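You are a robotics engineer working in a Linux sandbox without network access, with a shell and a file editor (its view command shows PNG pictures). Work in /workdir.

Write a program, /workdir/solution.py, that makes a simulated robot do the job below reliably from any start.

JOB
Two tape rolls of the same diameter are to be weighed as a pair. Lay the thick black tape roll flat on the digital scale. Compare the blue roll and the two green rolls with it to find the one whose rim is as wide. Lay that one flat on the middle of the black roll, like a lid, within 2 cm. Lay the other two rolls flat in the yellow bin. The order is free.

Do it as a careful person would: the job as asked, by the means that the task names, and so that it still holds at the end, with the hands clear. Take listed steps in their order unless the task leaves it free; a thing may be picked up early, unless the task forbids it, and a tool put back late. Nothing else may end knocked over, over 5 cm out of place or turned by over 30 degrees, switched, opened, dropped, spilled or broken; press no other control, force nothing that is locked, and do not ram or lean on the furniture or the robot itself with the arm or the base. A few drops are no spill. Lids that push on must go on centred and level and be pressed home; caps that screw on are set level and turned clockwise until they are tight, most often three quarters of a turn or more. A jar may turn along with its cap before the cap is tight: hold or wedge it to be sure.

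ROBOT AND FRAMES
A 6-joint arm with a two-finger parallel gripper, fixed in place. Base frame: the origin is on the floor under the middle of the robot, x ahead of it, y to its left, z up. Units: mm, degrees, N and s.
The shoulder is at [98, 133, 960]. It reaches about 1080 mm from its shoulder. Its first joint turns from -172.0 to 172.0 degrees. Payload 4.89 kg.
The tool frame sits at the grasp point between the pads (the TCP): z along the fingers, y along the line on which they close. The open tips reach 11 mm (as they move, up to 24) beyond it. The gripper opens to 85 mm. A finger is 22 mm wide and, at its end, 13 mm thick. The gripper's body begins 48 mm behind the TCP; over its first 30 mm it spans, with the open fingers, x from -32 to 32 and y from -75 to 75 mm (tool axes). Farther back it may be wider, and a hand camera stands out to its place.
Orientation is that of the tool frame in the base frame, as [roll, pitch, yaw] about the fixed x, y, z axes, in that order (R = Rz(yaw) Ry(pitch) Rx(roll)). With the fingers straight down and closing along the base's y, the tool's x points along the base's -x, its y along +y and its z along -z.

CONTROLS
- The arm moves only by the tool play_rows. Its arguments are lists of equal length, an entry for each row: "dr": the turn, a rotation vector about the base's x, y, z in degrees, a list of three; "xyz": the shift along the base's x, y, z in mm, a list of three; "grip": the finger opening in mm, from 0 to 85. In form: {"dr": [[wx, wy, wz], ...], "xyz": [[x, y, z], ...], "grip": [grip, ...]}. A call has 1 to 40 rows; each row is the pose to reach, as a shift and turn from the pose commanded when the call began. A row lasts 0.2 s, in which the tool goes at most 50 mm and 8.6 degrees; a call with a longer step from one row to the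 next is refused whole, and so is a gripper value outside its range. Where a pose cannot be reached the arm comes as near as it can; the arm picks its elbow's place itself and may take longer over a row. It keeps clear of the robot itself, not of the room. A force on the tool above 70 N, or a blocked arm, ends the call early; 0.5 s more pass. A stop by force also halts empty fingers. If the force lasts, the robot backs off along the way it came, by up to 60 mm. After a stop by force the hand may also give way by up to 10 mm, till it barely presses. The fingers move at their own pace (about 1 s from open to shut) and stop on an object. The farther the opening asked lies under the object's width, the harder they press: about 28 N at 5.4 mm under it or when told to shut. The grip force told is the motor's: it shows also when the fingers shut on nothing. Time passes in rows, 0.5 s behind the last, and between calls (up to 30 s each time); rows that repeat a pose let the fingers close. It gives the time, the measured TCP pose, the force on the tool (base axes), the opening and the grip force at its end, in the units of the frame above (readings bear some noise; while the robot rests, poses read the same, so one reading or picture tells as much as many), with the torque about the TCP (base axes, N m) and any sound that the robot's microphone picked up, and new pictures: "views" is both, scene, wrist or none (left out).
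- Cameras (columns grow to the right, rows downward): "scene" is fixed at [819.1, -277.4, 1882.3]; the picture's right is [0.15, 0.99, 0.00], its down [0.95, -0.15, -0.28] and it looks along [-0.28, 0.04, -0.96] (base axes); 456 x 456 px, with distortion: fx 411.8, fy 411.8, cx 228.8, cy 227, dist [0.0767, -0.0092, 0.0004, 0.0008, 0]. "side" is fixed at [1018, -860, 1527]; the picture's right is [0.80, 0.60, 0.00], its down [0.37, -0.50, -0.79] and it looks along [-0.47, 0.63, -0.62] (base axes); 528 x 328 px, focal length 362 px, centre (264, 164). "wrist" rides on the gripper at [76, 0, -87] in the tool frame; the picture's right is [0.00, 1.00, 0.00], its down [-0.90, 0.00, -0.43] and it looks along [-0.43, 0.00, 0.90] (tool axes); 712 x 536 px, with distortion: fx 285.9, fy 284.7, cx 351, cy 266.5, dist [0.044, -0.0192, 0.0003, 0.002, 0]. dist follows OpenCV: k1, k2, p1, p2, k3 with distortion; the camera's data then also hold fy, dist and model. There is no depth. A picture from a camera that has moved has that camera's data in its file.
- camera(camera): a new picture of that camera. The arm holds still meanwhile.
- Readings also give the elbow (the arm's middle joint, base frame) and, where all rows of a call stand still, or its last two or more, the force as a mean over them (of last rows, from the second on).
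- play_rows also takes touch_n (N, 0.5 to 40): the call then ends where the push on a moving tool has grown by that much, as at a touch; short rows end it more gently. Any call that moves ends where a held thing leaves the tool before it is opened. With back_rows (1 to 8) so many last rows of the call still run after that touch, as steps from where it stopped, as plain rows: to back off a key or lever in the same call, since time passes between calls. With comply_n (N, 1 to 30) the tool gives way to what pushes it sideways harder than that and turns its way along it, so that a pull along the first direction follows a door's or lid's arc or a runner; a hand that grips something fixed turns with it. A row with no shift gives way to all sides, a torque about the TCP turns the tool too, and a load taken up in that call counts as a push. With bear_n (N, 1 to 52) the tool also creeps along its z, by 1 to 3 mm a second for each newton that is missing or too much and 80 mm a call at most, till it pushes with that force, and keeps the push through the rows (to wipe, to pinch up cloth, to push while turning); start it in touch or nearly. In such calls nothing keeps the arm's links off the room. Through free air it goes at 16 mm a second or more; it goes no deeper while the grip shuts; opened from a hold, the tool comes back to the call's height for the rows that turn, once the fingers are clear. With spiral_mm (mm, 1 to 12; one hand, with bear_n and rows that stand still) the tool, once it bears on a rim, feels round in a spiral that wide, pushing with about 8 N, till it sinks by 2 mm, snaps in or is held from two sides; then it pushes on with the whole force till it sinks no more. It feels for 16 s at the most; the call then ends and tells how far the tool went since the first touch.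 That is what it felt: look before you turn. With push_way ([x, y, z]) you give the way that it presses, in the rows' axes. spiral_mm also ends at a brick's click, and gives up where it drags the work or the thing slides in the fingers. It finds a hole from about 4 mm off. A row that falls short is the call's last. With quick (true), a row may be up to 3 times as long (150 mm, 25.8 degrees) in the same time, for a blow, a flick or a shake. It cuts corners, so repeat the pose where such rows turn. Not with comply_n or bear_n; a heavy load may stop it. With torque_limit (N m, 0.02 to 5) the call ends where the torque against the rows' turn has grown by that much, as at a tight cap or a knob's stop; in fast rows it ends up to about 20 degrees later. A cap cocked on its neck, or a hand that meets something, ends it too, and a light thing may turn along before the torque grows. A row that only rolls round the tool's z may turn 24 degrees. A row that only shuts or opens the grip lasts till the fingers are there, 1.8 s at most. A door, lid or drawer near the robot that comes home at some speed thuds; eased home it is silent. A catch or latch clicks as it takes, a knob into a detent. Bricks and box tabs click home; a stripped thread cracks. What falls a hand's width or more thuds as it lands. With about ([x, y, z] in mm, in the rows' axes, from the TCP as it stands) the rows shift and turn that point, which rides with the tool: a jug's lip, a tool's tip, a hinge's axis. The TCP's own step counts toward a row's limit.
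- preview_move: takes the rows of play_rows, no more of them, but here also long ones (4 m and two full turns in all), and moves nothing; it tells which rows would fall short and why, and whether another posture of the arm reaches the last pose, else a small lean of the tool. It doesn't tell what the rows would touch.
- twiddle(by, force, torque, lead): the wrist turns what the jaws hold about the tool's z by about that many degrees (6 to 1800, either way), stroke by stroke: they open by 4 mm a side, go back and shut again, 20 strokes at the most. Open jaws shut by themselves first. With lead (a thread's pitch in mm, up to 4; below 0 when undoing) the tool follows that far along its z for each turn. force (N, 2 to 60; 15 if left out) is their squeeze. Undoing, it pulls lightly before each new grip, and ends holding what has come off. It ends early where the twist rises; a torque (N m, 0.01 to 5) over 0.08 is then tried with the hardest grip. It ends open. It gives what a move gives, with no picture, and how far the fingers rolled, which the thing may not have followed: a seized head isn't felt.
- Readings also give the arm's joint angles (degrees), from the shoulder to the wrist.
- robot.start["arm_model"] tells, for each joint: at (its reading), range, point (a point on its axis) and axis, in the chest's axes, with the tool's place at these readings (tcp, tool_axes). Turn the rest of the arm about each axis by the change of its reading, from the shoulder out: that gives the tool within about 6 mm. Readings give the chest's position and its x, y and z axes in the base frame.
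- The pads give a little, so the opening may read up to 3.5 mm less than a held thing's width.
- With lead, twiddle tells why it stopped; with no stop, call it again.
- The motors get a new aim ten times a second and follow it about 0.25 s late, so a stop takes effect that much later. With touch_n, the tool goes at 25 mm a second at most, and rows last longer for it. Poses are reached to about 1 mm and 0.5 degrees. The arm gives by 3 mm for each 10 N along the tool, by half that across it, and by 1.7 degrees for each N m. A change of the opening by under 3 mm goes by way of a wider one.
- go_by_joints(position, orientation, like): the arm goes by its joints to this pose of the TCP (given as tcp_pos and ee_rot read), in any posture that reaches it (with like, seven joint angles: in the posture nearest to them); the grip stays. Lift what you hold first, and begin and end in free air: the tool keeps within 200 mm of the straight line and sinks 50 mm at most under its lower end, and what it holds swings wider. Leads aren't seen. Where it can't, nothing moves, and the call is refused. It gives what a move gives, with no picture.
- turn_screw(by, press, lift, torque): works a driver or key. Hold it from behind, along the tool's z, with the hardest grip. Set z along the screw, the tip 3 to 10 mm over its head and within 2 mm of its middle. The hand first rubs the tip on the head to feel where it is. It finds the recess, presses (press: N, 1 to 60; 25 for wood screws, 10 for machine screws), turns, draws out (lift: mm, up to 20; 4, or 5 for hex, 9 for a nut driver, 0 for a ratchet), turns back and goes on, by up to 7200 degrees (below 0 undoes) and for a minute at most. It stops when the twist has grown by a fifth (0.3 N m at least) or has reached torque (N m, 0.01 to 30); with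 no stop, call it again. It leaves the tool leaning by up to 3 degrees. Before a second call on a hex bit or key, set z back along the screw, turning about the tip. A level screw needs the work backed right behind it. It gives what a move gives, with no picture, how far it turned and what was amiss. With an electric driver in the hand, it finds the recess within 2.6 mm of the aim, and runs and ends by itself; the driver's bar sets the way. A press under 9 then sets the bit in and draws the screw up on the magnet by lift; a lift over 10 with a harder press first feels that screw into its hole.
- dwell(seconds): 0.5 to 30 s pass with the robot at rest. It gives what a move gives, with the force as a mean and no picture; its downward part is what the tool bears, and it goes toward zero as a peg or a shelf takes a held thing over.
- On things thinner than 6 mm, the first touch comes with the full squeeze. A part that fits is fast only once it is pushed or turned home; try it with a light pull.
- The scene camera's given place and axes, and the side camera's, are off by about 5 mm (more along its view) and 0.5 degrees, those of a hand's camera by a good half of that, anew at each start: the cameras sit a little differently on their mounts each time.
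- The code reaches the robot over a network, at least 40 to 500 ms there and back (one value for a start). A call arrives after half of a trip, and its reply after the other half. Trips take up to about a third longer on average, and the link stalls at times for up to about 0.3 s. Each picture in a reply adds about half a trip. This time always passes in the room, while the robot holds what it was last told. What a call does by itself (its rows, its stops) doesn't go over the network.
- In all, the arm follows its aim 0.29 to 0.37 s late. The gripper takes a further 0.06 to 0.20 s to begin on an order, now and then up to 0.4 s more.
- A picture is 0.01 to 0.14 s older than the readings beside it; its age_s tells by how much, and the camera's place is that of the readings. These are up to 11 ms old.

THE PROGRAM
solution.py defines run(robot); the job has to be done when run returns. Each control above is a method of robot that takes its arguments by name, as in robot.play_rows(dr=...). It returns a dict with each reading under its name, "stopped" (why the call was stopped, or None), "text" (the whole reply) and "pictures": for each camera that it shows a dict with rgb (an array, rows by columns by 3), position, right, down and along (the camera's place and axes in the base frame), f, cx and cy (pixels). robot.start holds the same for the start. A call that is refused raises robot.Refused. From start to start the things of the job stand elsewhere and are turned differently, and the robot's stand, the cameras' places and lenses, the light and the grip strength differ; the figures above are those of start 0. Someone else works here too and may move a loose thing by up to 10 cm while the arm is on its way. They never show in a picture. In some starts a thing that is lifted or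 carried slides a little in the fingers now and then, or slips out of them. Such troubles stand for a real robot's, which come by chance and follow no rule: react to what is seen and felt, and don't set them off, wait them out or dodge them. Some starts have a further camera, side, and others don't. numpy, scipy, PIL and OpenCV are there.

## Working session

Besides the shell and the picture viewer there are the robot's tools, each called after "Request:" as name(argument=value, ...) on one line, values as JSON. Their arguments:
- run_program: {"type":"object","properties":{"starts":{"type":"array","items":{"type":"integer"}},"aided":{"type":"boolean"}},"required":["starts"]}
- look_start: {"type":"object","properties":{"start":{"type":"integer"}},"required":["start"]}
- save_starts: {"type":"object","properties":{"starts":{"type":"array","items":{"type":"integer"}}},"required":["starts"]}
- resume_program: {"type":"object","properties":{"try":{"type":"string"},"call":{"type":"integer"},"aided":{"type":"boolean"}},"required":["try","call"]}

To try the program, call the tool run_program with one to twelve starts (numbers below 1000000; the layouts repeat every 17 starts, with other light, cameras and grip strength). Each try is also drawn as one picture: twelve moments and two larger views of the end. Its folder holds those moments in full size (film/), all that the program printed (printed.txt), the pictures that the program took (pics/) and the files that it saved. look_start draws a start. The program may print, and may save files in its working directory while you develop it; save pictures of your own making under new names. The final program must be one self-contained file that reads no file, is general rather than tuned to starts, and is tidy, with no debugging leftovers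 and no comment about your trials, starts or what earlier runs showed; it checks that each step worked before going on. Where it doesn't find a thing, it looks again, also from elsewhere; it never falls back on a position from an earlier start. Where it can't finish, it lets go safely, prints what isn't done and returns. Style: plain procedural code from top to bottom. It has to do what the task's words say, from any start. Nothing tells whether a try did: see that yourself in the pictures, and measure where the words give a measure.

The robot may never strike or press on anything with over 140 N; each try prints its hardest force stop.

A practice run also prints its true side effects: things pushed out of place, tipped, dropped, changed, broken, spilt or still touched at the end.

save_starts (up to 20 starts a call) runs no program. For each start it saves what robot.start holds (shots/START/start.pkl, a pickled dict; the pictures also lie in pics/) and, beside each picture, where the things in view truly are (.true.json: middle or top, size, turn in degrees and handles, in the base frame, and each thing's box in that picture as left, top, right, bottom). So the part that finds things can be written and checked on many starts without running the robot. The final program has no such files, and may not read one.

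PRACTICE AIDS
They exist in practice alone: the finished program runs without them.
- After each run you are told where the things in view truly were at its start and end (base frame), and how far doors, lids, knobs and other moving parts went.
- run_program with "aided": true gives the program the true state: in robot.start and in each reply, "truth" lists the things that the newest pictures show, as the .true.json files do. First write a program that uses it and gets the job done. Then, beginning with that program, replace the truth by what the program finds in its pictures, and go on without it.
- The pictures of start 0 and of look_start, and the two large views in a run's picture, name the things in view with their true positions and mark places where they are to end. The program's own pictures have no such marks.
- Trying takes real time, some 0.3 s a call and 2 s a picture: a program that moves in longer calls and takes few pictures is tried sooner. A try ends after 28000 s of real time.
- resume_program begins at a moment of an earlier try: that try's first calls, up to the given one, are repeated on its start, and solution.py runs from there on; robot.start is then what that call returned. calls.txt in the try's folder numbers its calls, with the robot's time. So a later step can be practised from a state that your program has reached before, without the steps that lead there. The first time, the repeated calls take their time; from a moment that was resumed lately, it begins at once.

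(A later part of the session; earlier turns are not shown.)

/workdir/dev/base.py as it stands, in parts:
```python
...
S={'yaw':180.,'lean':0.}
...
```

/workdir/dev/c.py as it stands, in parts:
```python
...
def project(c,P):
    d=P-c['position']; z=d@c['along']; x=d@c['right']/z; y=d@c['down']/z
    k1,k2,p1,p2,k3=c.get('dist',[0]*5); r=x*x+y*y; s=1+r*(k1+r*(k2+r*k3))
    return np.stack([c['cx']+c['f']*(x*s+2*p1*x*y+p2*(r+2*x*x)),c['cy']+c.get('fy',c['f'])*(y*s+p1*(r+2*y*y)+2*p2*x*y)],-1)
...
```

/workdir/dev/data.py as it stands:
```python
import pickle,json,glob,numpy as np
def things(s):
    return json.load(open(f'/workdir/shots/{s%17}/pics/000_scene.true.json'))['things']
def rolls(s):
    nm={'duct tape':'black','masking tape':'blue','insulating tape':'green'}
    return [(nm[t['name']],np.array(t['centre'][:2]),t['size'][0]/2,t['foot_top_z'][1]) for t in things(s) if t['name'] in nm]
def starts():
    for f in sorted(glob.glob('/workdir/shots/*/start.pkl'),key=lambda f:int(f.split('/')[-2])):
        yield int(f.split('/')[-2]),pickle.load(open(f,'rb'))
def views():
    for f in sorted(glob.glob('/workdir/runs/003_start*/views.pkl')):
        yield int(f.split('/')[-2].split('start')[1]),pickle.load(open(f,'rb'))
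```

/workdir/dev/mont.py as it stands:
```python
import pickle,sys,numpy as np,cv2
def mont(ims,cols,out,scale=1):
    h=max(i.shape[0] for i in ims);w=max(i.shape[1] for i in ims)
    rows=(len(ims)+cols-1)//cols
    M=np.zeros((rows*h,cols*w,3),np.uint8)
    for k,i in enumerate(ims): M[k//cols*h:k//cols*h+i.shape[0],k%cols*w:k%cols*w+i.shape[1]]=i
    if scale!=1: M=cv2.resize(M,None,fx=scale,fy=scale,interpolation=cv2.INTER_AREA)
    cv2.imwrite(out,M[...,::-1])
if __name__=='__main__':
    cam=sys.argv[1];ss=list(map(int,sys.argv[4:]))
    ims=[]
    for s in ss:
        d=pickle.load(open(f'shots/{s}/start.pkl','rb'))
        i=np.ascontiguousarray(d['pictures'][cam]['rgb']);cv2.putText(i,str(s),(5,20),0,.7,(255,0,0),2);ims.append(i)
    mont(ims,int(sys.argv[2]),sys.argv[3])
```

View /workdir/dev/m1.png

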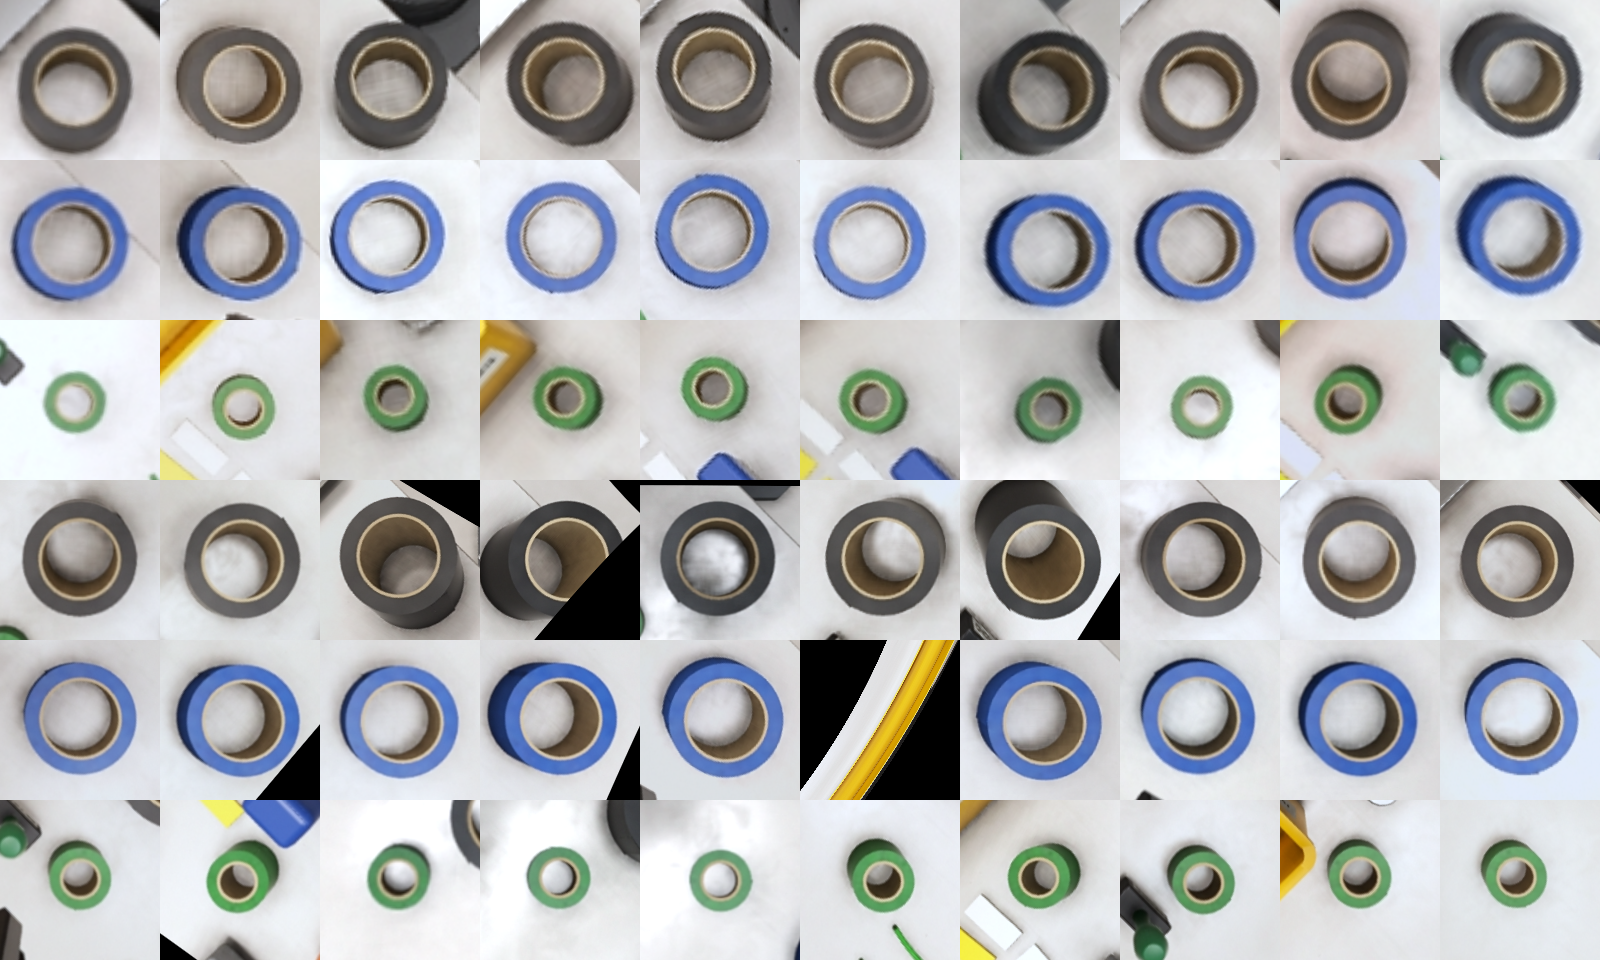

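```bash
cd /workdir && cat > dev/vis.py <<'E'
import cv2
import numpy as np
from scipy.optimize import least_squares
from scipy.spatial.transform import Rotation

AREA = (150.0, -900.0, 1100.0, 250.0)


def ramp(value, low, high):
    return np.clip((value - low) / (high - low), 0.0, 1.0)


def unit(degrees):
    a = np.radians(degrees)
    return np.stack([np.cos(a), np.sin(a)], -1)


def at_height(xy, z):
    xy = np.asarray(xy, float)
    return np.concatenate([xy, np.broadcast_to(z, xy.shape[:-1])[..., None]], -1)


def make_view(picture):
    rgb = picture["rgb"].astype(np.float32)
    flat = rgb.reshape(-1, 3)[::7]
    low, high = np.percentile(flat.min(1), [60, 92])
    white = np.median(flat[(flat.min(1) >= low) & (flat.min(1) <= high)], axis=0)
    return {"image": rgb / np.maximum(white, 1.0),
            "eye": np.array(picture["position"], float),
            "axes": np.array([picture["right"], picture["down"], picture["along"]], float),
            "focal": np.array([picture["f"], picture.get("fy", picture["f"])]),
            "middle": np.array([picture["cx"], picture["cy"]]),
            "dist": picture.get("dist", np.zeros(5))}


def project(view, points):
    local = (points - view["eye"]) @ view["axes"].T
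    depth = np.maximum(local[..., 2], 1.0)
    x, y = local[..., 0] / depth, local[..., 1] / depth
    k1, k2, p1, p2, k3 = view["dist"]
    rr = np.minimum(x * x + y * y, 2.6)
    gain = 1 + rr * (k1 + rr * (k2 + rr * k3))
    bent = np.stack([x * gain + 2 * p1 * x * y + p2 * (rr + 2 * x * x),
                     y * gain + 2 * p2 * x * y + p1 * (rr + 2 * y * y)], -1)
    return bent * view["focal"] + view["middle"]


def sample(view, points, image=None):
    """Picture values at a 2-D array of points; NaN outside the picture."""
    pixels = np.clip(project(view, points), -99, 9999).astype(np.float32)
    return cv2.remap(view["image"] if image is None else image, pixels, None, cv2.INTER_LINEAR,
                     borderMode=cv2.BORDER_CONSTANT, borderValue=(np.nan,) * 4)


def grid(box, step):
    return np.stack(np.meshgrid(np.arange(box[0], box[2], step), np.arange(box[1], box[3], step), indexing="ij"), -1)


def coolness(rgb):
    return (rgb[..., 1:].max(-1) - rgb[..., 0]) / (rgb.max(-1) + 0.03)


def tape_mask(rgb):
    cool = coolness(rgb)
    dark = ramp(rgb.max(-1), 0.68, 0.54) * ramp(cool, -0.19, -0.12)
    return np.nan_to_num(np.maximum(dark, ramp(cool, 0.06, 0.16))).astype(np.float32)


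def fit_circle(points, tolerance):
    """Circle through most of the points: middle, radius and the points on it."""
    rng = np.random.default_rng(0)
    design = np.c_[2 * (points - points.mean(0)), np.ones(len(points))]
    square = (design[:, :2] ** 2).sum(1) / 4
    picks = rng.integers(len(points), size=(80, 3))
    fits = np.einsum("nij,nj->ni", np.linalg.pinv(design[picks]), square[picks])
    for final in (False, True, True):
        if final:
            fits = np.linalg.lstsq(design[on], square[on], rcond=None)[0][None]
        radii = np.sqrt(np.abs(fits[:, 2] + (fits[:, :2] ** 2).sum(1)))
        off = np.abs(np.linalg.norm(design[:, :2] / 2 - fits[:, None, :2], axis=-1) - radii[:, None])
        best = np.argmin(np.minimum(off, tolerance).sum(1))
        on = off[best] < tolerance
    return fits[best, :2] + points.mean(0), radii[best], on


def edges(profiles, steps):
    """Place and strength of the steepest rise in each row."""
    slope = np.nan_to_num(cv2.GaussianBlur(np.gradient(profiles, axis=1), (7, 1), 0), nan=-1)
    peak = np.clip(slope.argmax(1), 1, len(steps) - 2)
    a, b, c = (slope[np.arange(len(slope)), peak + k] for k in (-1, 0, 1))
    shift = np.clip(0.5 * (a - c) / np.minimum(a - 2 * b + c, -1e-9), -1, 1)
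    return steps[peak] + shift * (steps[1] - steps[0]), np.where((b >= a) & (b >= c), b, 0) / (steps[1] - steps[0])


def measure_ring(view, middle, core, z):
    """Fits the circle between tape and cardboard core, as it shows on the level z."""
    spokes = unit(np.arange(0, 360, 5.0))
    pixel = np.linalg.norm(at_height(middle, z) - view["eye"]) / view["focal"][0]
    for reach in (6.0, 3.5):
        steps = core + np.linspace(-reach, reach, 29)
        rgb = sample(view, at_height(middle + spokes[:, None] * steps[:, None], z))
        radii, strength = edges(-rgb[..., 0] + 0.3 * rgb[..., 2], steps)
        good = strength * max(pixel, 0.8) > 0.035
        if good.sum() < 28:
            return None
        middle, core, on = fit_circle(middle + spokes[good] * radii[good, None], 0.5 + 0.3 * pixel)
        if on.sum() < 28 or not 10 < core < 110:
            return None
    spokes = spokes[good][on]
    steps = core * np.array([0.93, 1.12, 1.2])
    card, *tape = np.nanmedian(sample(view, at_height(middle + spokes[:, None] * steps[:, None], z)), axis=0)
    tape = np.mean(tape, axis=0)
    if not (tape_mask(tape) > 0.5 and card[0] > tape[0] + 0.12 and coolness(card) < -0.02 and card[2] < 0.93 * card[0]):
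        return None
    if coolness(tape) < 0.14:
        colour = "black"
    else:
        colour = "blue" if tape[2] > tape[1] else "green"
    away = middle - view["eye"][:2]
    steps = np.linspace(1.15 * core, 2.1 * core, 80)
    spokes = spokes[spokes @ away > 0]
    if len(spokes) > 8:
        rgb = sample(view, at_height(middle + spokes[:, None] * steps[:, None], z))
        radii, strength = edges(np.minimum(np.abs(rgb - tape).max(-1), 0.5), steps)
        rim = np.median(radii)
    else:
        rim = np.nan
    return {"colour": colour, "point": at_height(middle, z), "core": core, "rim": rim,
            "cover": on.sum() / 72, "view": view}


def find_rings(view, box, z):
    """All flat-lying rolls that the view shows within the box, as they show on the level z."""
    step = 2.0
    cells = grid(box, step)
    mask = tape_mask(sample(view, at_height(cells, z)))
    best, size = np.zeros_like(mask), np.zeros_like(mask)
    for core in 13 * 1.09 ** np.arange(21):
        half = int(1.4 * core / step) + 2
        radius = np.hypot(*np.mgrid[-half:half + 1, -half:half + 1]) * step / core
        outer, inner = (radius > 1.05) & (radius < 1.33), (radius > 0.68) & (radius < 0.95)
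        score = cv2.filter2D(mask, -1, outer / outer.sum() - inner / inner.sum())
        size[score > best] = core
        best = np.maximum(best, score)
    peaks = np.argwhere((best > 0.45) & (best == cv2.dilate(best, np.ones((15, 15)))))
    rings = []
    for i, j in sorted(peaks, key=lambda p: -best[tuple(p)])[:25]:
        ring = measure_ring(view, cells[i, j], size[i, j], z)
        if ring and all(np.linalg.norm(ring["point"] - other["point"]) > ring["core"] for other in rings):
            rings.append(ring)
    return rings
E
cat > dev/t1.py <<'E'
import sys,time;sys.path.insert(0,'dev')
from data import *
from vis import *
import warnings; warnings.simplefilter('ignore')
def ev(pic,s,tag,verbose):
    v=make_view(pic); t=time.time(); rs=find_rings(v,AREA,875.); t=time.time()-t
    txt=[];used=set()
    for c,xy,R,z in rolls(s):
        hit=None
        for k,r in enumerate(rs):
            f=(v['eye'][2]-z)/(v['eye'][2]-875); p=v['eye']+(r['point']-v['eye'])*f
            if np.linalg.norm(p[:2]-xy)<30: hit=(r,p,f);used.add(k)
        u=project(v,np.r_[xy,z])
        if hit:
            r,p,f=hit; txt.append(f"{c[:3]}{'' if c==r['colour'] else '!!'} e{np.linalg.norm(p[:2]-xy):.0f} r{r['core']*f:.1f} R{r['rim']*f:.1f} c{r['cover']:.1f}")
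        elif 20<u[0]<v['image'].shape[1]-20 and 20<u[1]<(290 if tag=='w' else v['image'].shape[0]-20): txt.append(f'{c} MISS {u.round()}')
    txt+=[f"FALSE {r['colour']} {r['point'].round()} {r['core']:.0f} {r['cover']:.1f}" for k,r in enumerate(rs) if k not in used]
    l=' | '.join(txt)
    if verbose or 'MISS' in l or 'FALSE' in l or '!!' in l: print(s,tag,f'{t:.1f}s',l)
for s,d in starts():
    ev(d['pictures']['scene'],s,'s',s<4);ev(d['pictures']['side'],s,'d',s<2);ev(d['pictures']['wrist'],s,'w',0)
for s,o in views():
    for r in o[1:]: ev(r['pictures']['wrist'],s,'w',s==11)
E
python3 dev/t1.py
```

```text
0 s 0.9s bla e7 r41.2 R56.3 c1.0 | blu e14 r35.4 R59.0 c0.7 | green MISS [257. 338.] | green MISS [167. 381.]
0 d 1.0s bla e11 r42.4 R56.1 c0.8 | blue MISS [347. 148.] | green MISS [350. 210.] | green MISS [330. 283.]
1 s 0.9s bla e11 r41.4 R57.7 c1.0 | blu e12 r41.5 R56.2 c1.0 | green MISS [293. 272.] | green MISS [235. 368.] | FALSE black [ 749. -678.  875.] 13 0.4
1 d 0.8s bla e7 r41.4 R55.9 c0.9 | blue MISS [348. 115.] | green MISS [347. 170.] | green MISS [375. 249.]
2 s 0.9s bla e7 r41.3 R57.6 c1.0 | blu e7 r41.6 R55.8 c1.0 | green MISS [324. 331.] | green MISS [357. 186.] | FALSE black [ 690. -680.  875.] 12 0.5
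2 d 0.9s bla e5 r41.2 R56.5 c0.9 | blue MISS [356. 168.] | green MISS [209. 259.] | green MISS [371. 238.]
2 w 0.8s bla e4 r41.4 R57.3 c1.0 | blu e2 r41.5 R55.9 c1.0 | green MISS [ 94. 240.]
3 s 0.8s bla e6 r41.2 R57.6 c1.0 | blu e9 r41.5 R56.4 c1.0 | green MISS [119. 160.] | green MISS [103. 292.]
3 d 0.8s bla e8 r41.5 R56.0 c0.8 | blue MISS [345. 165.] | green MISS [233. 237.] | green MISS [316. 196.] | FALSE black [ 462. -300.  875.] 16 0.5
4 s 0.9s bla e9 r40.7 R56.6 c1.0 | blu e12 r40.8 R55.1 c1.0 | green MISS [176. 238.] | green MISS [232. 298.] | FALSE black [ 843. -595.  875.] 14 0.5 | FALSE black [ 182. -447.  875.] 17 0.5
4 d 0.8s bla e2 r41.5 R56.3 c0.9 | blue MISS [360. 119.] | green MISS [268. 208.] | green MISS [323. 173.]
5 s 0.8s bla e1 r40.7 R56.0 c1.0 | blue MISS [222. 115.] | green MISS [266. 217.] | green MISS [305. 103.]
5 d 0.8s bla e12 r42.5 R56.4 c0.8 | blue MISS [338. 133.] | green MISS [291. 185.] | green MISS [403. 167.] | FALSE black [ 978. -430.  875.] 16 0.6
6 s 0.9s bla e3 r41.0 R56.6 c1.0 | blue MISS [218. 364.] | green MISS [151. 198.] | green MISS [170. 277.] | FALSE black [251. -56. 875.] 14 0.4 | FALSE black [ 754. -745.  875.] 19 0.5
6 d 0.9s bla e12 r42.1 R56.0 c0.9 | blue MISS [396. 216.] | green MISS [208. 242.] | green MISS [304. 241.]
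7 s 0.8s bla e11 r41.6 R57.3 c1.0 | blue MISS [337. 138.] | green MISS [304. 200.] | green MISS [354. 270.]
7 d 0.8s bla e4 r41.3 R56.7 c0.9 | blue MISS [270. 117.] | green MISS [312. 148.] | green MISS [389. 142.]
7 w 0.9s black MISS [340. 188.] | blu e4 r41.7 R55.7 c1.0 | green MISS [347. 288.]
8 s 0.8s bla e13 r41.3 R57.4 c1.0 | blu e13 r41.3 R56.3 c1.0 | green MISS [151. 266.] | green MISS [246. 377.]
8 d 0.8s bla e10 r41.4 R55.9 c0.9 | blue MISS [305. 131.] | green MISS [366. 209.] | green MISS [345. 141.]
8 w 0.9s bla e4 r41.2 R57.5 c1.0 | blu e2 r41.3 R55.8 c1.0 | green MISS [ 29. 235.]
9 s 0.9s bla e4 r41.5 R57.3 c1.0 | blue MISS [307. 133.] | green MISS [286. 291.] | green MISS [354. 269.]
9 d 0.9s bla e17 r20.6 R25.5 c0.4 | blue MISS [370. 234.] | green MISS [201. 211.] | green MISS [217. 273.]
9 w 0.9s bla e6 r40.5 R55.9 c1.0 | green MISS [ 73. 265.]
10 s 1.0s bla e9 r41.2 R57.1 c1.0 | blu e10 r41.1 R55.6 c1.0 | green MISS [129. 254.] | green MISS [172. 376.] | FALSE black [ 727. -649.  875.] 13 0.4 | FALSE black [ 782. -592.  875.] 13 0.5
10 d 0.9s bla e6 r41.1 R56.2 c1.0 | blue MISS [235. 111.] | green MISS [348. 191.] | green MISS [316. 115.] | FALSE black [1097.  -28.  875.] 18 0.5 | FALSE black [1000. -688.  875.] 21 0.5
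10 w 0.9s bla e8 r42.7 R58.7 c1.0 | blu e2 r42.8 R57.4 c1.0 | green MISS [ 21. 273.]
11 s 0.8s bla e6 r41.4 R58.0 c1.0 | blu e5 r34.6 R60.0 c0.7 | green MISS [178. 382.] | green MISS [249. 325.]
11 d 0.9s bla e1 r41.3 R56.5 c0.9 | blue MISS [297.  91.] | green MISS [411. 177.] | green MISS [340. 140.]
12 s 0.9s black MISS [239. 191.] | blue MISS [356. 211.] | green MISS [233. 241.] | green MISS [298. 231.]
12 d 0.9s bla e5 r41.6 R56.4 c1.0 | blue MISS [212. 274.] | green MISS [229. 164.] | green MISS [216. 214.]
12 w 0.9s black MISS [382. 191.] | green MISS [305. 232.] | FALSE black [ 752. -725.  875.] 21 0.4
13 s 0.8s bla e3 r41.1 R56.7 c1.0 | blue MISS [102. 170.] | green MISS [181. 167.] | green MISS [123. 124.] | FALSE black [ 825. -699.  875.] 14 0.5
13 d 0.8s bla e26 r17.8 R23.6 c0.4 | blue MISS [381. 230.] | green MISS [306. 227.] | green MISS [365. 274.]
14 s 0.8s bla e7 r40.9 R56.5 c0.9 | blue MISS [376. 222.] | green MISS [201. 276.] | green MISS [312. 333.]
14 d 0.8s bla e6 r42.1 R56.7 c0.8 | blue MISS [346.  93.] | green MISS [296. 173.] | green MISS [387. 150.]
14 w 0.8s bla e2 r41.1 R56.8 c1.0 | blu e1 r41.6 R55.4 c1.0 | green MISS [ 40. 225.]
15 s 0.8s bla e10 r40.6 R57.0 c1.0 | blu e10 r40.8 R55.5 c1.0 | green MISS [150. 262.] | green MISS [227. 375.]
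15 d 0.9s bla e3 r41.3 R56.3 c1.0 | blu e3 r41.3 R55.3 c1.0 | green MISS [193. 169.] | green MISS [114. 234.] | FALSE black [ 768. -719.  875.] 12 0.5
16 s 0.9s bla e11 r41.8 R57.7 c1.0 | blu e10 r41.8 R56.0 c1.0 | green MISS [287. 139.] | green MISS [124. 142.]
16 d 0.8s bla e4 r42.1 R55.3 c0.9 | blue MISS [314. 160.] | green MISS [253. 246.] | green MISS [334. 197.]
17 s 0.8s bla e2 r41.2 R57.5 c1.0 | blu e1 r41.3 R56.1 c1.0 | green MISS [212. 351.] | green MISS [111. 326.]
17 d 0.9s bla e21 r17.2 R28.7 c0.4 | blue MISS [249.  99.] | green MISS [336. 134.] | green MISS [414. 181.] | FALSE black [ 802. -632.  875.] 15 0.6
18 s 1.0s bla e4 r41.5 R56.5 c1.0 | blue MISS [232. 107.] | green MISS [282. 167.] | green MISS [357. 219.]
18 d 0.8s bla e9 r41.6 R56.9 c1.0 | blue MISS [289. 259.] | green MISS [229. 208.] | green MISS [162. 174.]
19 s 0.9s bla e19 r41.2 R56.5 c1.0 | blu e19 r41.6 R55.9 c1.0 | green MISS [161. 367.] | green MISS [341. 351.]
19 d 1.2s bla e8 r41.9 R57.3 c1.0 | blu e5 r41.8 R55.8 c1.0 | green MISS [157. 169.] | green MISS [219. 277.]
19 w 1.0s blu e2 r41.3 R55.8 c1.0 | green MISS [163. 285.]
1 w 1.3s bla e1 r41.2 R57.0 c1.0 | blu e2 r41.4 R55.5 c1.0 | green MISS [290. 283.]
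1 w 0.9s bla e2 r41.1 R57.1 c1.0 | blu e2 r41.1 R55.2 c1.0 | green MISS [493. 256.]
1 w 0.8s bla e2 r41.4 R57.6 c1.0 | blu e3 r41.5 R56.0 c1.0 | green MISS [404. 218.]
1 w 0.9s bla e2 r41.3 R57.5 c1.0 | blu e2 r41.5 R56.1 c1.0 | green MISS [422. 188.] | green MISS [627. 120.]
1 w 0.9s bla e1 r41.3 R57.2 c1.0 | green MISS [ 73. 165.]
1 w 0.9s bla e2 r41.6 R56.6 c1.0 | green MISS [107. 273.]
1 w 1.2s bla e2 r41.2 R57.3 c1.0 | blu e2 r41.3 R55.5 c1.0 | gre e1 r20.5 R30.8 c1.0 | FALSE black [ 927. -371.  875.] 11 0.5
11 w 0.8s black MISS [324.  91.]
11 w 0.8s bla e5 r42.0 R58.6 c1.0 | blu e6 r42.0 R56.9 c1.0
11 w 0.8s black MISS [413.  44.] | green MISS [532. 275.]
11 w 0.8s bla e9 r42.1 R58.7 c1.0
11 w 0.8s black MISS [98. 41.]
11 w 0.8s bla e1 r41.9 R58.7 c0.8 | green MISS [581. 272.] | green MISS [430. 181.] | FALSE black [ 648. -613.  875.] 17 0.4
11 w 0.8s bla e3 r41.9 R58.3 c1.0 | blu e5 r41.9 R56.8 c1.0 | green MISS [594.  79.] | green MISS [414. 144.]
11 w 0.8s bla e3 r42.0 R58.6 c1.0 | green MISS [ 64. 219.]
11 w 0.9s bla e4 r41.8 R58.1 c1.0
11 w 0.8s black MISS [366.  23.] | gre e5 r20.9 R31.3 c0.8 | gre e5 r20.9 R31.6 c0.7
12 w 0.8s black MISS [375.  98.] | gre e3 r20.6 R30.6 c1.0 | green MISS [378. 253.]
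12 w 0.8s bla e3 r41.2 R57.3 c1.0 | blue MISS [473. 240.] | green MISS [182. 196.] | gre e3 r20.6 R30.6 c1.0
12 w 0.9s blu e3 r41.3 Rnan c0.4 | green MISS [410. 157.] | green MISS [563. 149.] | FALSE black [ 748. -720.  875.] 19 0.4
12 w 0.8s black MISS [679.  47.] | green MISS [593. 203.]
12 w 0.9s bla e2 r41.3 R57.0 c1.0 | blu e2 r41.3 Rnan c0.6 | green MISS [309. 161.]
12 w 1.0s blu e1 r41.3 R55.5 c1.0 | gre e1 r20.7 R30.9 c1.0 | green MISS [322. 227.]
12 w 1.0s green MISS [348. 239.]
12 w 1.0s bla e3 r41.5 R56.5 c0.8 | green MISS [380. 275.]
12 w 1.0s blue MISS [684. 195.] | gre e3 r20.6 R30.8 c1.0 | green MISS [513. 187.]
16 w 0.9s bla e3 r41.1 R57.2 c1.0 | blu e2 r41.2 R55.6 c1.0 | green MISS [107. 242.]
16 w 1.0s bla e3 r41.2 R57.3 c1.0 | blu e3 r41.3 R55.8 c1.0 | green MISS [579. 259.]
16 w 0.8s black MISS [341. 288.] | blu e3 r41.3 R56.0 c1.0 | gre e3 r20.5 R30.9 c1.0 | FALSE black [ 654. -587.  875.] 13 0.6
16 w 0.8s bla e1 r41.2 R57.4 c1.0 | blu e2 r41.3 R56.1 c1.0 | gre e3 r20.6 R30.9 c1.0 | green MISS [367. 125.]
4 w 0.9s bla e4 r41.4 R57.6 c1.0 | blu e3 r41.6 R55.7 c0.7 | gre e3 r20.8 R31.0 c1.0 | green MISS [334. 271.]
4 w 0.9s gre e3 r20.7 R31.0 c1.0 | green MISS [531. 207.]
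4 w 0.9s blu e4 r41.8 R56.5 c1.0 | gre e5 r20.7 R31.1 c1.0 | green MISS [372. 204.]
4 w 0.8s bla e7 r41.4 R57.7 c0.5 | gre e2 r20.8 R31.4 c1.0 | gre e4 r20.6 R31.1 c1.0 | FALSE black [ 957. -363.  875.] 10 0.5
6 w 0.8s bla e3 r40.3 R56.2 c1.0 | blu e4 r40.8 R54.9 c0.9 | green MISS [190. 213.] | green MISS [337. 275.]
6 w 0.8s bla e3 r40.3 R56.3 c1.0 | gre e2 r20.2 R30.5 c1.0 | green MISS [535. 211.] | FALSE black [ 637. -871.  875.] 16 0.4
6 w 0.8s bla e4 r40.2 R56.0 c1.0 | gre e3 r20.0 R30.3 c1.0 | FALSE black [ 180. -565.  875.] 14 0.4
6 w 0.9s blu e5 r40.5 Rnan c0.6 | gre e3 r20.2 R30.5 c1.0 | green MISS [360. 181.]
6 w 1.2s bla e4 r40.3 R56.2 c0.9 | blu e3 r40.6 R55.0 c1.0 | green MISS [521. 273.] | green MISS [369. 200.]
6 w 1.0s bla e2 r40.3 R56.2 c1.0 | green MISS [256. 177.]
6 w 0.8s bla e2 r40.4 R56.0 c1.0 | green MISS [269. 241.]
```

```bash
cd /workdir && cat > dev/t2.py <<'E'
import sys,time;sys.path.insert(0,'dev')
from data import *
from vis import *
import vis
from mont import mont
import warnings; warnings.simplefilter('ignore')
np.set_printoptions(precision=2,suppress=True)
ims=[]
for s,cam in ((7,'wrist'),(5,'scene')):
    d=pickle.load(open(f'shots/{s}/start.pkl','rb'))
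    v=make_view(d['pictures'][cam])
    m=tape_mask(sample(v,at_height(grid(AREA,2.),875.))); ims.append(np.dstack([m*255]*3).astype(np.uint8))
    om=vis.measure_ring
    calls=[]
    vis.measure_ring=lambda v,m,c,z:(calls.append((m,round(c))),om(v,m,c,z))[1]
    find_rings(v,AREA,875.); vis.measure_ring=om
    print(len(calls),[(tuple(map(int,m)),c) for m,c in calls])
    for c,xy,R,z in rolls(s):
        f=(v['eye'][2]-875)/(v['eye'][2]-z); p=v['eye'][:2]+(xy-v['eye'][:2])*f
        r=measure_ring(v,p,(41.3 if R>40 else 20.6)*f,875.)
        print(c,p,r and (r['core'],r['cover']))
mont(ims,2,'dev/m1.png')
E
python3 dev/t2.py
```

```text
14 [((670, -10), 40), ((674, -200), 20), ((508, -204), 31), ((1060, -900), 15), ((866, -294), 20), ((928, -402), 18), ((1056, -494), 15), ((1098, -508), 13), ((1018, -450), 13), ((924, -668), 56), ((962, -420), 17), ((842, -348), 31), ((1014, -900), 17), ((1098, 70), 73)]
black [ 520.13 -205.84] (np.float64(44.148541697371215), np.float64(1.0))
blue [667. -10.] (np.float64(41.67109600637962), np.float64(1.0))
green [ 671.57 -197.9 ] None
green [ 859.64 -290.46] None
6 [((598, -412), 18), ((556, -258), 43), ((694, -150), 37), ((150, 54), 61), ((872, -276), 20), ((828, -828), 17)]
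black [ 557.1  -258.62] (np.float64(41.61516242739366), np.float64(1.0))
blue [ 702. -148.] None
green [ 596.48 -416.67] None
green [ 875.8  -279.49] None
```

View /workdir/dev/m1.png

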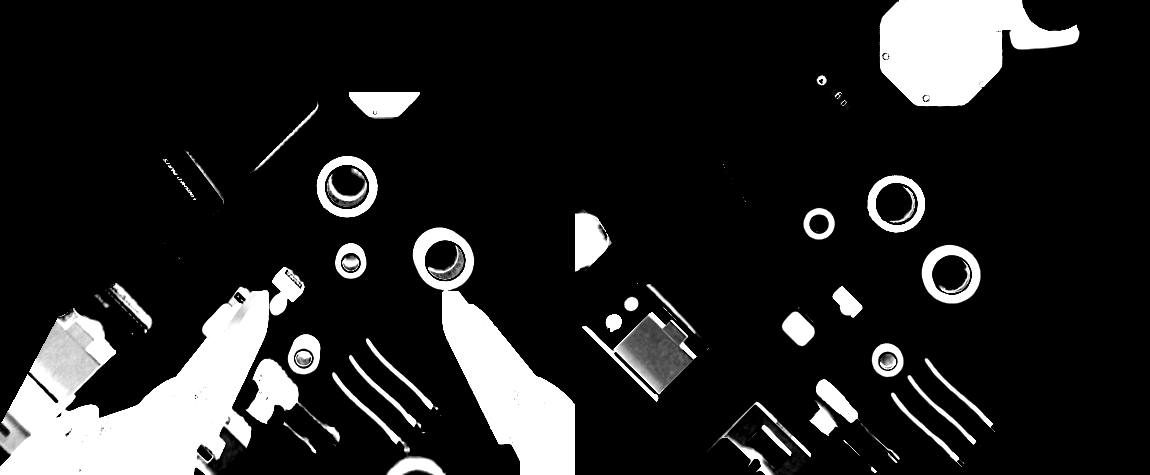

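```bash
cd /workdir && python3 - <<'E'
s=open('dev/vis.py').read()
a=s.index('def tape_mask'); b=s.index('def fit_circle')
s=s[:a]+'''def warmth(rgb):
    return (rgb[..., 0] - rgb[..., 2]) / (rgb.max(-1) + 0.01)


def tape_mask(rgb):
    dark = ramp(rgb.max(-1), 0.68, 0.54) * ramp(warmth(rgb), 0.3, 0.18)
    return np.nan_to_num(np.maximum(dark, ramp(coolness(rgb), 0.06, 0.16))).astype(np.float32)


'''+s[b:]
a=s.index('def measure_ring'); b=s.index('    away = middle')
s=s[:a]+'''def measure_ring(view, middle, core, z):
    """Fits the circle between tape and cardboard core, as it shows on the level z."""
    spokes = unit(np.arange(0, 360, 5.0))
    pixel = np.linalg.norm(at_height(middle, z) - view["eye"]) / view["focal"][0]

    def along_spokes(steps):
        return sample(view, at_height(middle + spokes[:, None] * steps[:, None], z))

    for rough in (True, True, False):
        if rough:
            steps = core * np.linspace(0.6, 1.7, 56)
            rgb = along_spokes(steps)
            tape = np.nanmedian(rgb[:, 26:34].reshape(-1, 3), axis=0)
            unlike = np.abs(rgb - tape).max(-1) + 0.7 * np.abs(warmth(rgb) - warmth(tape))
            unlike = ramp(np.nan_to_num(unlike, nan=0.16), 0.08, 0.24)
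            rise = np.stack([unlike[:, i - 3:i].mean(1) - unlike[:, i:i + 12].mean(1) for i in range(3, 42)], 1)
            radii, good = steps[3 + rise.argmax(1)], rise.max(1) > 0.45
        else:
            steps = core + np.linspace(-1, 1, 21) * (1.3 + 0.6 * pixel)
            radii, strength = edges(-along_spokes(steps)[..., 0], steps)
            good = strength * max(pixel, 0.8) > 0.03
        if good.sum() < 30:
            return None
        middle, core, on = fit_circle(middle + spokes[good] * radii[good, None], (1.2 if rough else 0.5) + 0.3 * pixel)
        if on.sum() < 30 or not 14 < core < 110:
            return None
    spokes = spokes[good][on]
    card, *tape = np.nanmedian(along_spokes(core + np.array([-1.6, 0.14 * core, 0.24 * core])), axis=0)
    tape = np.mean(tape, axis=0)
    colour = "black" if coolness(tape) < 0.14 else "blue" if tape[2] > tape[1] else "green"
    if tape_mask(tape) < 0.5 or card[0] < tape[0] + 0.08 or (colour == "black" and warmth(card) < warmth(tape) + 0.1):
        return None
'''+s[b:]
s=s.replace('''        rgb = sample(view, at_height(middle + spokes[:, None] * steps[:, None], z))
        radii, strength = edges(np.minimum(np.abs(rgb - tape).max(-1), 0.5), steps)''','''        radii, strength = edges(np.minimum(np.abs(along_spokes(steps) - tape).max(-1), 0.5), steps)''')
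s=s.replace('13 * 1.09 ** np.arange(21)','15 * 1.09 ** np.arange(19)').replace('best > 0.45','best > 0.38')
open('dev/vis.py','w').write(s)
E
sed -i 's/,s<4)/,s<2)/; s/s==11)/0)/' dev/t1.py; python3 dev/t1.py | cut -c1-170 | awk 'NR<=45'
```

```text
0 s 0.9s bla e7 r41.3 R56.4 c0.8 | blu e8 r41.5 R55.1 c0.8 | gre e5 r20.4 R29.9 c0.9 | gre e6 r20.5 R30.1 c1.0
0 d 0.8s black MISS [254. 161.] | blu e12 r42.7 R55.6 c0.6 | gre e8 r21.3 R30.4 c0.8 | gre e6 r20.9 R31.0 c0.8
1 s 1.0s bla e11 r41.6 R57.7 c0.7 | blu e12 r41.7 R56.2 c0.6 | gre e10 r20.6 R31.1 c0.9 | gre e8 r20.6 R30.9 c1.0
1 d 0.9s black MISS [311. 137.] | blu e8 r41.9 R54.1 c0.8 | gre e7 r20.7 R30.3 c0.8 | gre e7 r20.5 R30.4 c0.9
2 d 1.1s black MISS [272. 185.] | blu e7 r41.7 R55.1 c0.6 | gre e4 r20.4 R30.7 c0.9 | gre e6 r20.5 R30.4 c0.9
2 w 1.0s bla e4 r41.3 R57.2 c0.9 | blue MISS [439. 176.] | gre e5 r20.7 R30.8 c0.9 | gre e3 r20.9 R30.6 c0.9
3 d 0.9s black MISS [247. 150.] | blu e9 r41.8 R54.4 c0.8 | gre e6 r20.7 R30.2 c1.0 | gre e8 r21.1 R30.0 c1.0
4 d 0.9s black MISS [286. 127.] | blu e3 r41.7 R54.8 c0.7 | gre e3 r20.7 R30.4 c0.9 | gre e3 r20.9 R30.6 c0.9
5 d 0.9s black MISS [285. 141.] | blu e15 r43.0 R55.4 c0.6 | gre e9 r21.1 R30.4 c0.8 | gre e13 r21.6 R30.9 c0.8
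6 d 0.9s black MISS [236. 178.] | blu e12 r42.3 R55.5 c0.6 | gre e10 r21.2 R30.6 c0.8 | gre e11 r21.2 R30.6 c0.8
7 d 1.0s black MISS [264. 159.] | blu e5 r42.2 R55.0 c0.6 | gre e5 r21.1 R30.3 c0.8 | gre e6 r21.3 R30.7 c0.8
8 s 1.2s black MISS [279. 228.] | blu e13 r41.4 R56.3 c0.6 | gre e15 r20.7 R30.9 c1.0 | gre e14 r20.6 R30.8 c1.0
8 d 0.9s black MISS [263. 167.] | blu e13 r41.6 R54.6 c0.8 | gre e9 r20.7 R30.1 c0.9 | gre e13 r21.0 R29.1 c0.8
9 d 0.9s black MISS [300. 169.] | blu e10 r42.0 R55.0 c0.7 | gre e8 r21.2 R30.6 c0.9 | gre e8 r21.0 R30.7 c1.0
10 s 1.2s black MISS [221. 250.] | blu e10 r41.2 R55.6 c0.8 | gre e10 r20.8 R30.9 c1.0 | gre e10 r20.6 R30.5 c1.0
10 d 1.3s black MISS [268. 172.] | blu e8 r41.2 R54.7 c0.8 | gre e7 r20.6 R30.3 c1.0 | gre e9 r21.0 R29.9 c0.9
11 d 0.9s black MISS [235. 146.] | blu e2 r42.4 R54.5 c0.7 | gre e1 r20.8 R30.6 c0.8 | gre e1 r21.1 R30.2 c0.7
12 d 1.0s black MISS [274. 169.] | blue MISS [212. 274.] | gre e5 r21.2 R30.3 c0.8 | gre e5 r21.0 R30.2 c0.8
13 d 0.9s black MISS [302. 169.] | blu e3 r41.9 R55.6 c0.7 | gre e3 r21.0 R30.9 c1.0 | gre e1 r20.8 R30.8 c0.9
14 d 1.0s black MISS [260. 137.] | blu e10 r42.5 R55.1 c0.6 | gre e5 r21.1 R30.5 c0.9 | gre e7 r21.1 R30.1 c0.8
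15 d 0.9s black MISS [235. 207.] | blue MISS [162. 261.] | gre e3 r21.0 R30.6 c0.7 | gre e3 r20.8 R30.2 c0.7
16 d 0.8s black MISS [277. 184.] | blu e3 r42.4 R54.5 c0.8 | gre e4 r21.4 R30.4 c1.0 | gre e2 r21.4 R29.9 c1.0
17 d 1.0s black MISS [239. 179.] | blu e6 r42.0 R55.4 c0.7 | gre e5 r20.9 R30.5 c0.8 | gre e4 r20.7 R30.4 c0.9
19 s 0.9s black MISS [235. 275.] | blu e19 r41.8 R56.0 c0.6 | gre e20 r20.7 R30.5 c1.0 | gre e19 r20.7 R30.5 c0.9
19 d 1.0s black MISS [244. 177.] | blu e5 r42.1 R55.7 c0.4 | gre e10 r21.1 R30.6 c0.9 | gre e6 r20.9 R30.8 c0.9
11 w 0.9s black MISS [429. 255.] | gre e6 r20.8 R31.2 c0.7 | gre e3 r20.8 R31.5 c0.5
11 w 0.9s black MISS [467. 286.] | blu e5 r42.2 R55.6 c0.7 | gre e3 r20.9 R31.1 c0.8
11 w 0.9s black MISS [366.  23.] | gre e5 r20.9 R31.3 c0.8 | gre e5 r20.9 R31.6 c0.7
```

```bash
cd /workdir && python3 - <<'E'
s=open('dev/vis.py').read()
s=s.replace("radii, good = steps[3 + rise.argmax(1)], rise.max(1) > 0.45","radii, good = steps[3 + rise.argmax(1)] - 0.5 * pixel, rise.max(1) > 0.4")
s=s.replace("for rough in (True, True, False):","for rough in (True, True, False, False):")
s=s.replace("(1.3 + 0.6 * pixel)","(1.6 + 0.7 * pixel)")
open('dev/vis.py','w').write(s)
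E
sed -i "s/;ev(d\['pictures'\]\['side'\],s,'d',s<2)//" dev/t1.py; sed -i 's/,s<2)/,s in (0,1,8,10,19))/' dev/t1.py; python3 dev/t1.py | cut -c1-170 | awk 'NR<=45'
```

```text
0 s 0.9s bla e7 r41.2 R56.3 c1.0 | blu e8 r41.4 R55.2 c1.0 | gre e5 r20.4 R29.9 c1.0 | gre e6 r20.5 R30.0 c1.0
1 s 1.0s bla e11 r41.4 R57.7 c1.0 | blu e12 r41.6 R56.2 c1.0 | gre e10 r20.5 R31.0 c1.0 | gre e8 r20.7 R30.9 c1.0
8 s 0.9s black MISS [279. 228.] | blu e13 r41.3 R56.3 c1.0 | gre e15 r20.6 R30.8 c1.0 | gre e14 r20.6 R30.8 c1.0
10 s 1.4s black MISS [221. 250.] | blu e10 r41.1 R55.6 c1.0 | gre e10 r20.8 R30.8 c1.0 | gre e10 r20.6 R30.4 c1.0
19 s 1.4s black MISS [235. 275.] | blu e19 r41.6 R55.9 c1.0 | gre e20 r20.7 R30.4 c1.0 | gre e19 r20.7 R30.6 c1.0
11 w 1.1s black MISS [366.  23.] | gre e5 r20.9 R31.3 c0.8 | gre e5 r20.9 R31.6 c0.7
```

```bash
cd /workdir && cat > dev/t2.py <<'E'
import sys,time;sys.path.insert(0,'dev')
from data import *
from vis import *
import vis
from mont import mont
import warnings; warnings.simplefilter('ignore')
np.set_printoptions(precision=2,suppress=True)
ims=[]
for s in (8,10,19):
    d=pickle.load(open(f'shots/{s}/start.pkl','rb'))
    v=make_view(d['pictures']['scene'])
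    c,xy,R,z=rolls(s)[0]
    im=sample(v,at_height(grid((xy[0]-100,xy[1]-100,xy[0]+100,xy[1]+100),.7),z))
    m=tape_mask(im); ims+=[np.clip(im*220,0,255).astype(np.uint8),np.dstack([m*255]*3).astype(np.uint8)]
    print(measure_ring(v,xy,41.,z) is not None, np.median(im[m>.5],0))
mont(ims,6,'dev/m1.png')
E
python3 dev/t2.py
```

```text
False [0.36 0.34 0.34]
False [0.39 0.37 0.36]
False [0.41 0.38 0.37]
```

View /workdir/dev/m1.png

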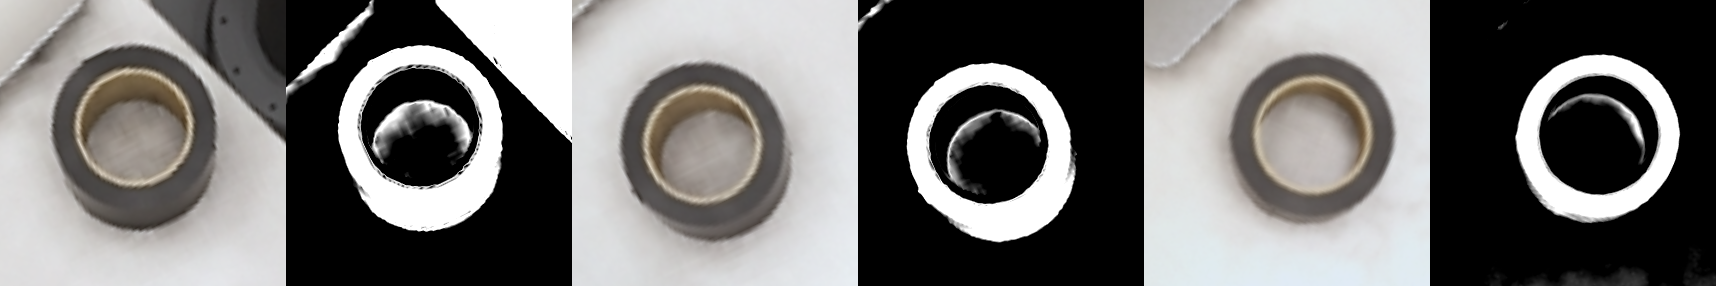

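```bash
cd /workdir && cat > dev/t2.py <<'E'
import sys,time;sys.path.insert(0,'dev')
from data import *
import warnings; warnings.simplefilter('ignore')
np.set_printoptions(precision=2,suppress=True)
src=open('dev/vis.py').read().replace("        if on.sum() < 30","        if abs(middle-XY).max()<40: print(rough,good.sum(),on.sum(),middle,core)\n        if on.sum() < 30").replace("    if tape_mask(tape) <","    if abs(middle-XY).max()<40: print(card,tape,warmth(card),warmth(tape))\n    if tape_mask(tape) <")
exec(src)
for s in (8,10,19):
    d=pickle.load(open(f'shots/{s}/start.pkl','rb'))
    v=make_view(d['pictures']['scene'])
    c,XY,R,z=rolls(s)[0]
    find_rings(v,AREA,875.)
E
python3 dev/t2.py
```

```text
True 72 72 [ 406.59 -202.51] 43.04507560765118
True 72 72 [ 406.48 -202.51] 43.09207603972632
False 72 70 [ 406.81 -202.67] 42.30247863991773
False 72 71 [ 406.82 -202.62] 42.299246321851165
[0.89 0.84 0.76] [0.34 0.33 0.32] 0.14643735 0.050821517
True 72 72 [ 572. -230.] 42.62908648310169
True 72 72 [ 572.13 -229.88] 42.60090004436557
False 72 72 [ 572.12 -229.95] 42.17154765928799
False 72 72 [ 572.14 -229.99] 42.165613006762584
[0.86 0.82 0.74] [0.37 0.35 0.35] 0.1347528 0.050491363
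True 72 72 [ 471.38 -284.81] 42.64807838038552
True 72 72 [ 471.36 -284.75] 42.57406606776383
False 72 72 [ 471.25 -284.79] 42.172483942747995
False 72 72 [ 471.26 -284.8 ] 42.17445209979742
[0.86 0.8  0.71] [0.4  0.37 0.37] 0.1713397 0.0766389
```

```bash
cd /workdir && python3 - <<'E'
s=open('dev/vis.py').read()
s=s.replace('''    if tape_mask(tape) < 0.5 or card[0] < tape[0] + 0.08 or (colour == "black" and warmth(card) < warmth(tape) + 0.1):
        return None
''','''    if tape_mask(tape) < 0.5 or card[0] < tape[0] + 0.08 or warmth(card) < warmth(tape) + 0.04:
        return None
''')
open('dev/vis.py','w').write(s)
E
sed -i 's/,s in (0,1,8,10,19))/,0)/' dev/t1.py; python3 dev/t1.py | cut -c1-170 | awk 'NR<=25'
cat > dev/ba.py <<'E'
import sys,time;sys.path.insert(0,'dev')
from data import *
from vis import *
import warnings; warnings.simplefilter('ignore')
np.set_printoptions(precision=1,suppress=True,linewidth=200)
for s,o in views():
    T=rolls(s); obs=[]
    for n,r in enumerate(o):
        v=make_view(r['pictures']['wrist'])
        for g in find_rings(v,AREA,875.):
            for k,(c,xy,R,z) in enumerate(T):
                f=(v['eye'][2]-z)/(v['eye'][2]-875); p=v['eye']+(g['point']-v['eye'])*f
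                if np.linalg.norm(p[:2]-xy)<30 and g['cover']>.8:
                    d=v['axes']@(g['point']-v['eye']); obs.append((n,k,v,d/np.linalg.norm(d)))
    P0=np.array([np.r_[xy,z] for c,xy,R,z in T])
    for use,cal in ((range(11),0),(range(11),1),((1,3,5,6,8),1)):
        def res(x):
            Q=Rotation.from_rotvec(x[3:6],degrees=True).as_matrix(); out=[x[:3]/3*(1 if cal else 1e3),x[3:6]/.3*(1 if cal else 1e3),x[6:]/100]
            for n,k,v,d in obs:
                if n not in use: continue
                e=v['eye']+x[:3]@v['axes']; w=(Q@d)@v['axes']; q=P0[k]+x[6+3*k:9+3*k]-e
                out.append((q-w*(q@w))/.5)
            return np.concatenate(out)
        f=least_squares(res,np.zeros(18))
        print(s,cal,len(use),'rms %.2f'%(np.sqrt((f.fun[18:]**2).mean())*.5),f.x[:3],(f.x[3:6]*10),f.x[6:].reshape(4,3).tolist() and np.array2string(f.x[6:].reshape(4,3)).replace('\n',''))
E
python3 dev/ba.py
cat > dev/t3.py <<'E'
import sys,time;sys.path.insert(0,'dev')
from data import *
from vis import *
from mont import mont
ims=[]
def show(v,s,name,z):
    t=[t for t in things(s) if t['name']==name][0]
    c=np.array(t['top'][:2]); a=t['yaw']
    g=grid((-110,-150,110,150),.7)
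    im=sample(v,at_height(c+g[...,:1]*unit(a)+g[...,1:]*unit(a+90),z))
    im=np.clip(np.nan_to_num(im)*220,0,255).astype(np.uint8)
    for k in range(-100,101,20): im[int((k+110)/.7),::6]=(255,0,0)
    for k in range(-140,141,20): im[::6,int((k+150)/.7)]=(255,0,0)
    ims.append(im)
V=dict(views()); S=dict(starts())
for s,n in ((1,4),(4,4),(16,4),(12,5)): show(make_view(V[s][n]['pictures']['wrist']),s,'digital scale pan',868.)
for s in (2,9,13,19): show(make_view(S[s]['pictures']['scene']),s,'digital scale pan',868.)
for s,n,z in ((11,5,960.),(4,5,960.),(4,4,850.),(6,4,850.)): show(make_view(V[s][n]['pictures']['wrist']),s,'done bin',z)
mont(ims,4,'dev/m1.png')
E
python3 dev/t3.py
```

```text
11 w 0.9s black MISS [366.  23.] | gre e5 r20.9 R31.3 c0.8 | gre e5 r20.9 R31.6 c0.7
1 0 11 rms 1.03 [0. 0. 0.] [-0.  0.  0.] [[-0.3  0.2  0. ] [-0.3  0.4  0.2] [ 0.1 -0.6 -0.8] [ 0.8 -1.4 -1.2]]
1 1 11 rms 0.15 [-0.8  1.6  0.5] [ 0.2  3.  -0.2] [[ 0.2  0.1  1.1] [-0.4 -0.3  1.9] [ 0.3 -0.3  1. ] [ 0.5 -0.   0.1]]
1 1 5 rms 0.07 [-0.3  1.4  0.9] [-0.   2.1  0.3] [[ 0.3  0.2  0.3] [ 0.  -0.1  0.6] [ 0.4 -0.5  0.3] [ 0.3 -0.3 -0.3]]
11 0 11 rms 1.32 [-0.  0.  0.] [-0. -0.  0.] [[-2.  -0.4  4.6] [ 1.5  6.4 -1.7] [ 0.   6.1 15.5] [ 1.8  1.6  2.2]]
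11 1 11 rms 0.12 [0.1 0.1 6.2] [-1.7 -1.8  3.5] [[ 0.6 -0.   0.9] [ 0.3  0.5 -0. ] [ 2.1 -2.  -1.5] [ 0.5  0.2  0.6]]
11 1 5 rms 0.15 [-0.6  0.9  4.1] [-1.5 -0.8  2. ] [[ 1.1 -0.4  4.8] [ 0.   0.  -0. ] [ 1.8 -1.3  1.8] [-0.4  0.5  4. ]]
12 0 11 rms 0.97 [0. 0. 0.] [-0.  0.  0.] [[-1.2 -1.3  0.8] [-0.6 -0.8 -0.8] [-1.3 -1.1  1.1] [-1.4 -1.8  0.4]]
12 1 11 rms 0.10 [1.9 0.8 1. ] [ 0.1 -0.5  1.3] [[-0.7 -0.6 -0.1] [-0.3 -0.9 -0.5] [-0.4 -0.5  0.2] [-0.6 -1.4  0. ]]
12 1 5 rms 0.06 [1.9 0.7 0.4] [-0.2 -0.4  1.3] [[-0.7 -0.6  0.6] [-0.  -0.6 -0.2] [-0.5 -0.5  0.5] [-0.7 -1.5  1. ]]
16 0 11 rms 1.16 [-0.  0.  0.] [-0. -0. -0.] [[-0.7  1.3 -0.4] [ 0.6  2.  -1.7] [-0.7 -0.3 -0.8] [ 1.2  1.6 -1.2]]
16 1 11 rms 0.11 [-1.3  1.5  0.8] [-0.3 -0.2 -1.7] [[-0.1  0.5  0.5] [ 0.2  0.2  0.1] [-0.1  0.3  0.6] [ 0.1  0.8  0.3]]
16 1 5 rms 0.05 [-1.   1.7  0.5] [-0.3 -0.7 -1.6] [[ 0.   0.5  0.4] [ 0.4  0.3  0.3] [-0.1  0.1  0.8] [ 0.3  0.8  0.3]]
4 0 11 rms 1.53 [-0.  0.  0.] [-0. -0. -0.] [[ 0.2  3.8 -1.8] [ 4.   4.  -2.3] [-0.6  0.3  1.5] [ 0.7  0.6  0.1]]
4 1 11 rms 0.13 [-4.   0.6  3.6] [-0.9  2.2 -2.6] [[ 0.9 -0.2 -0.2] [ 0.3 -0.5  0.5] [-0.1 -0.5  0.3] [-0.  -0.7  0.2]]
4 1 5 rms 0.11 [-3.4  1.1  3.5] [-0.3  1.4 -2.1] [[ 1.1 -0.4  0.7] [ 0.  -0.  -0. ] [-0.1 -0.6  0.5] [-0.1 -0.9  0.6]]
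6 0 11 rms 0.98 [ 0. -0. -0.] [0. 0. 0.] [[ 1.  -0.4 -4.4] [-1.5 -3.7  0.9] [-0.1  0.3 -4.1] [-1.1 -0.8 -1.8]]
6 1 11 rms 0.10 [ 0.8  0.6 -6.3] [1.1 0.5 0.1] [[-0.2  0.4  0.2] [-0.4 -0.   1.3] [-0.4  0.4 -0. ] [-0.8  0.2  0.7]]
6 1 5 rms 0.08 [ 1.1  0.4 -5.7] [0.9 0.  0. ] [[-0.1  0.4 -0.6] [-0.1  0.1  0.2] [-0.3  0.3 -0.9] [-0.6  0.3 -0.3]]
```

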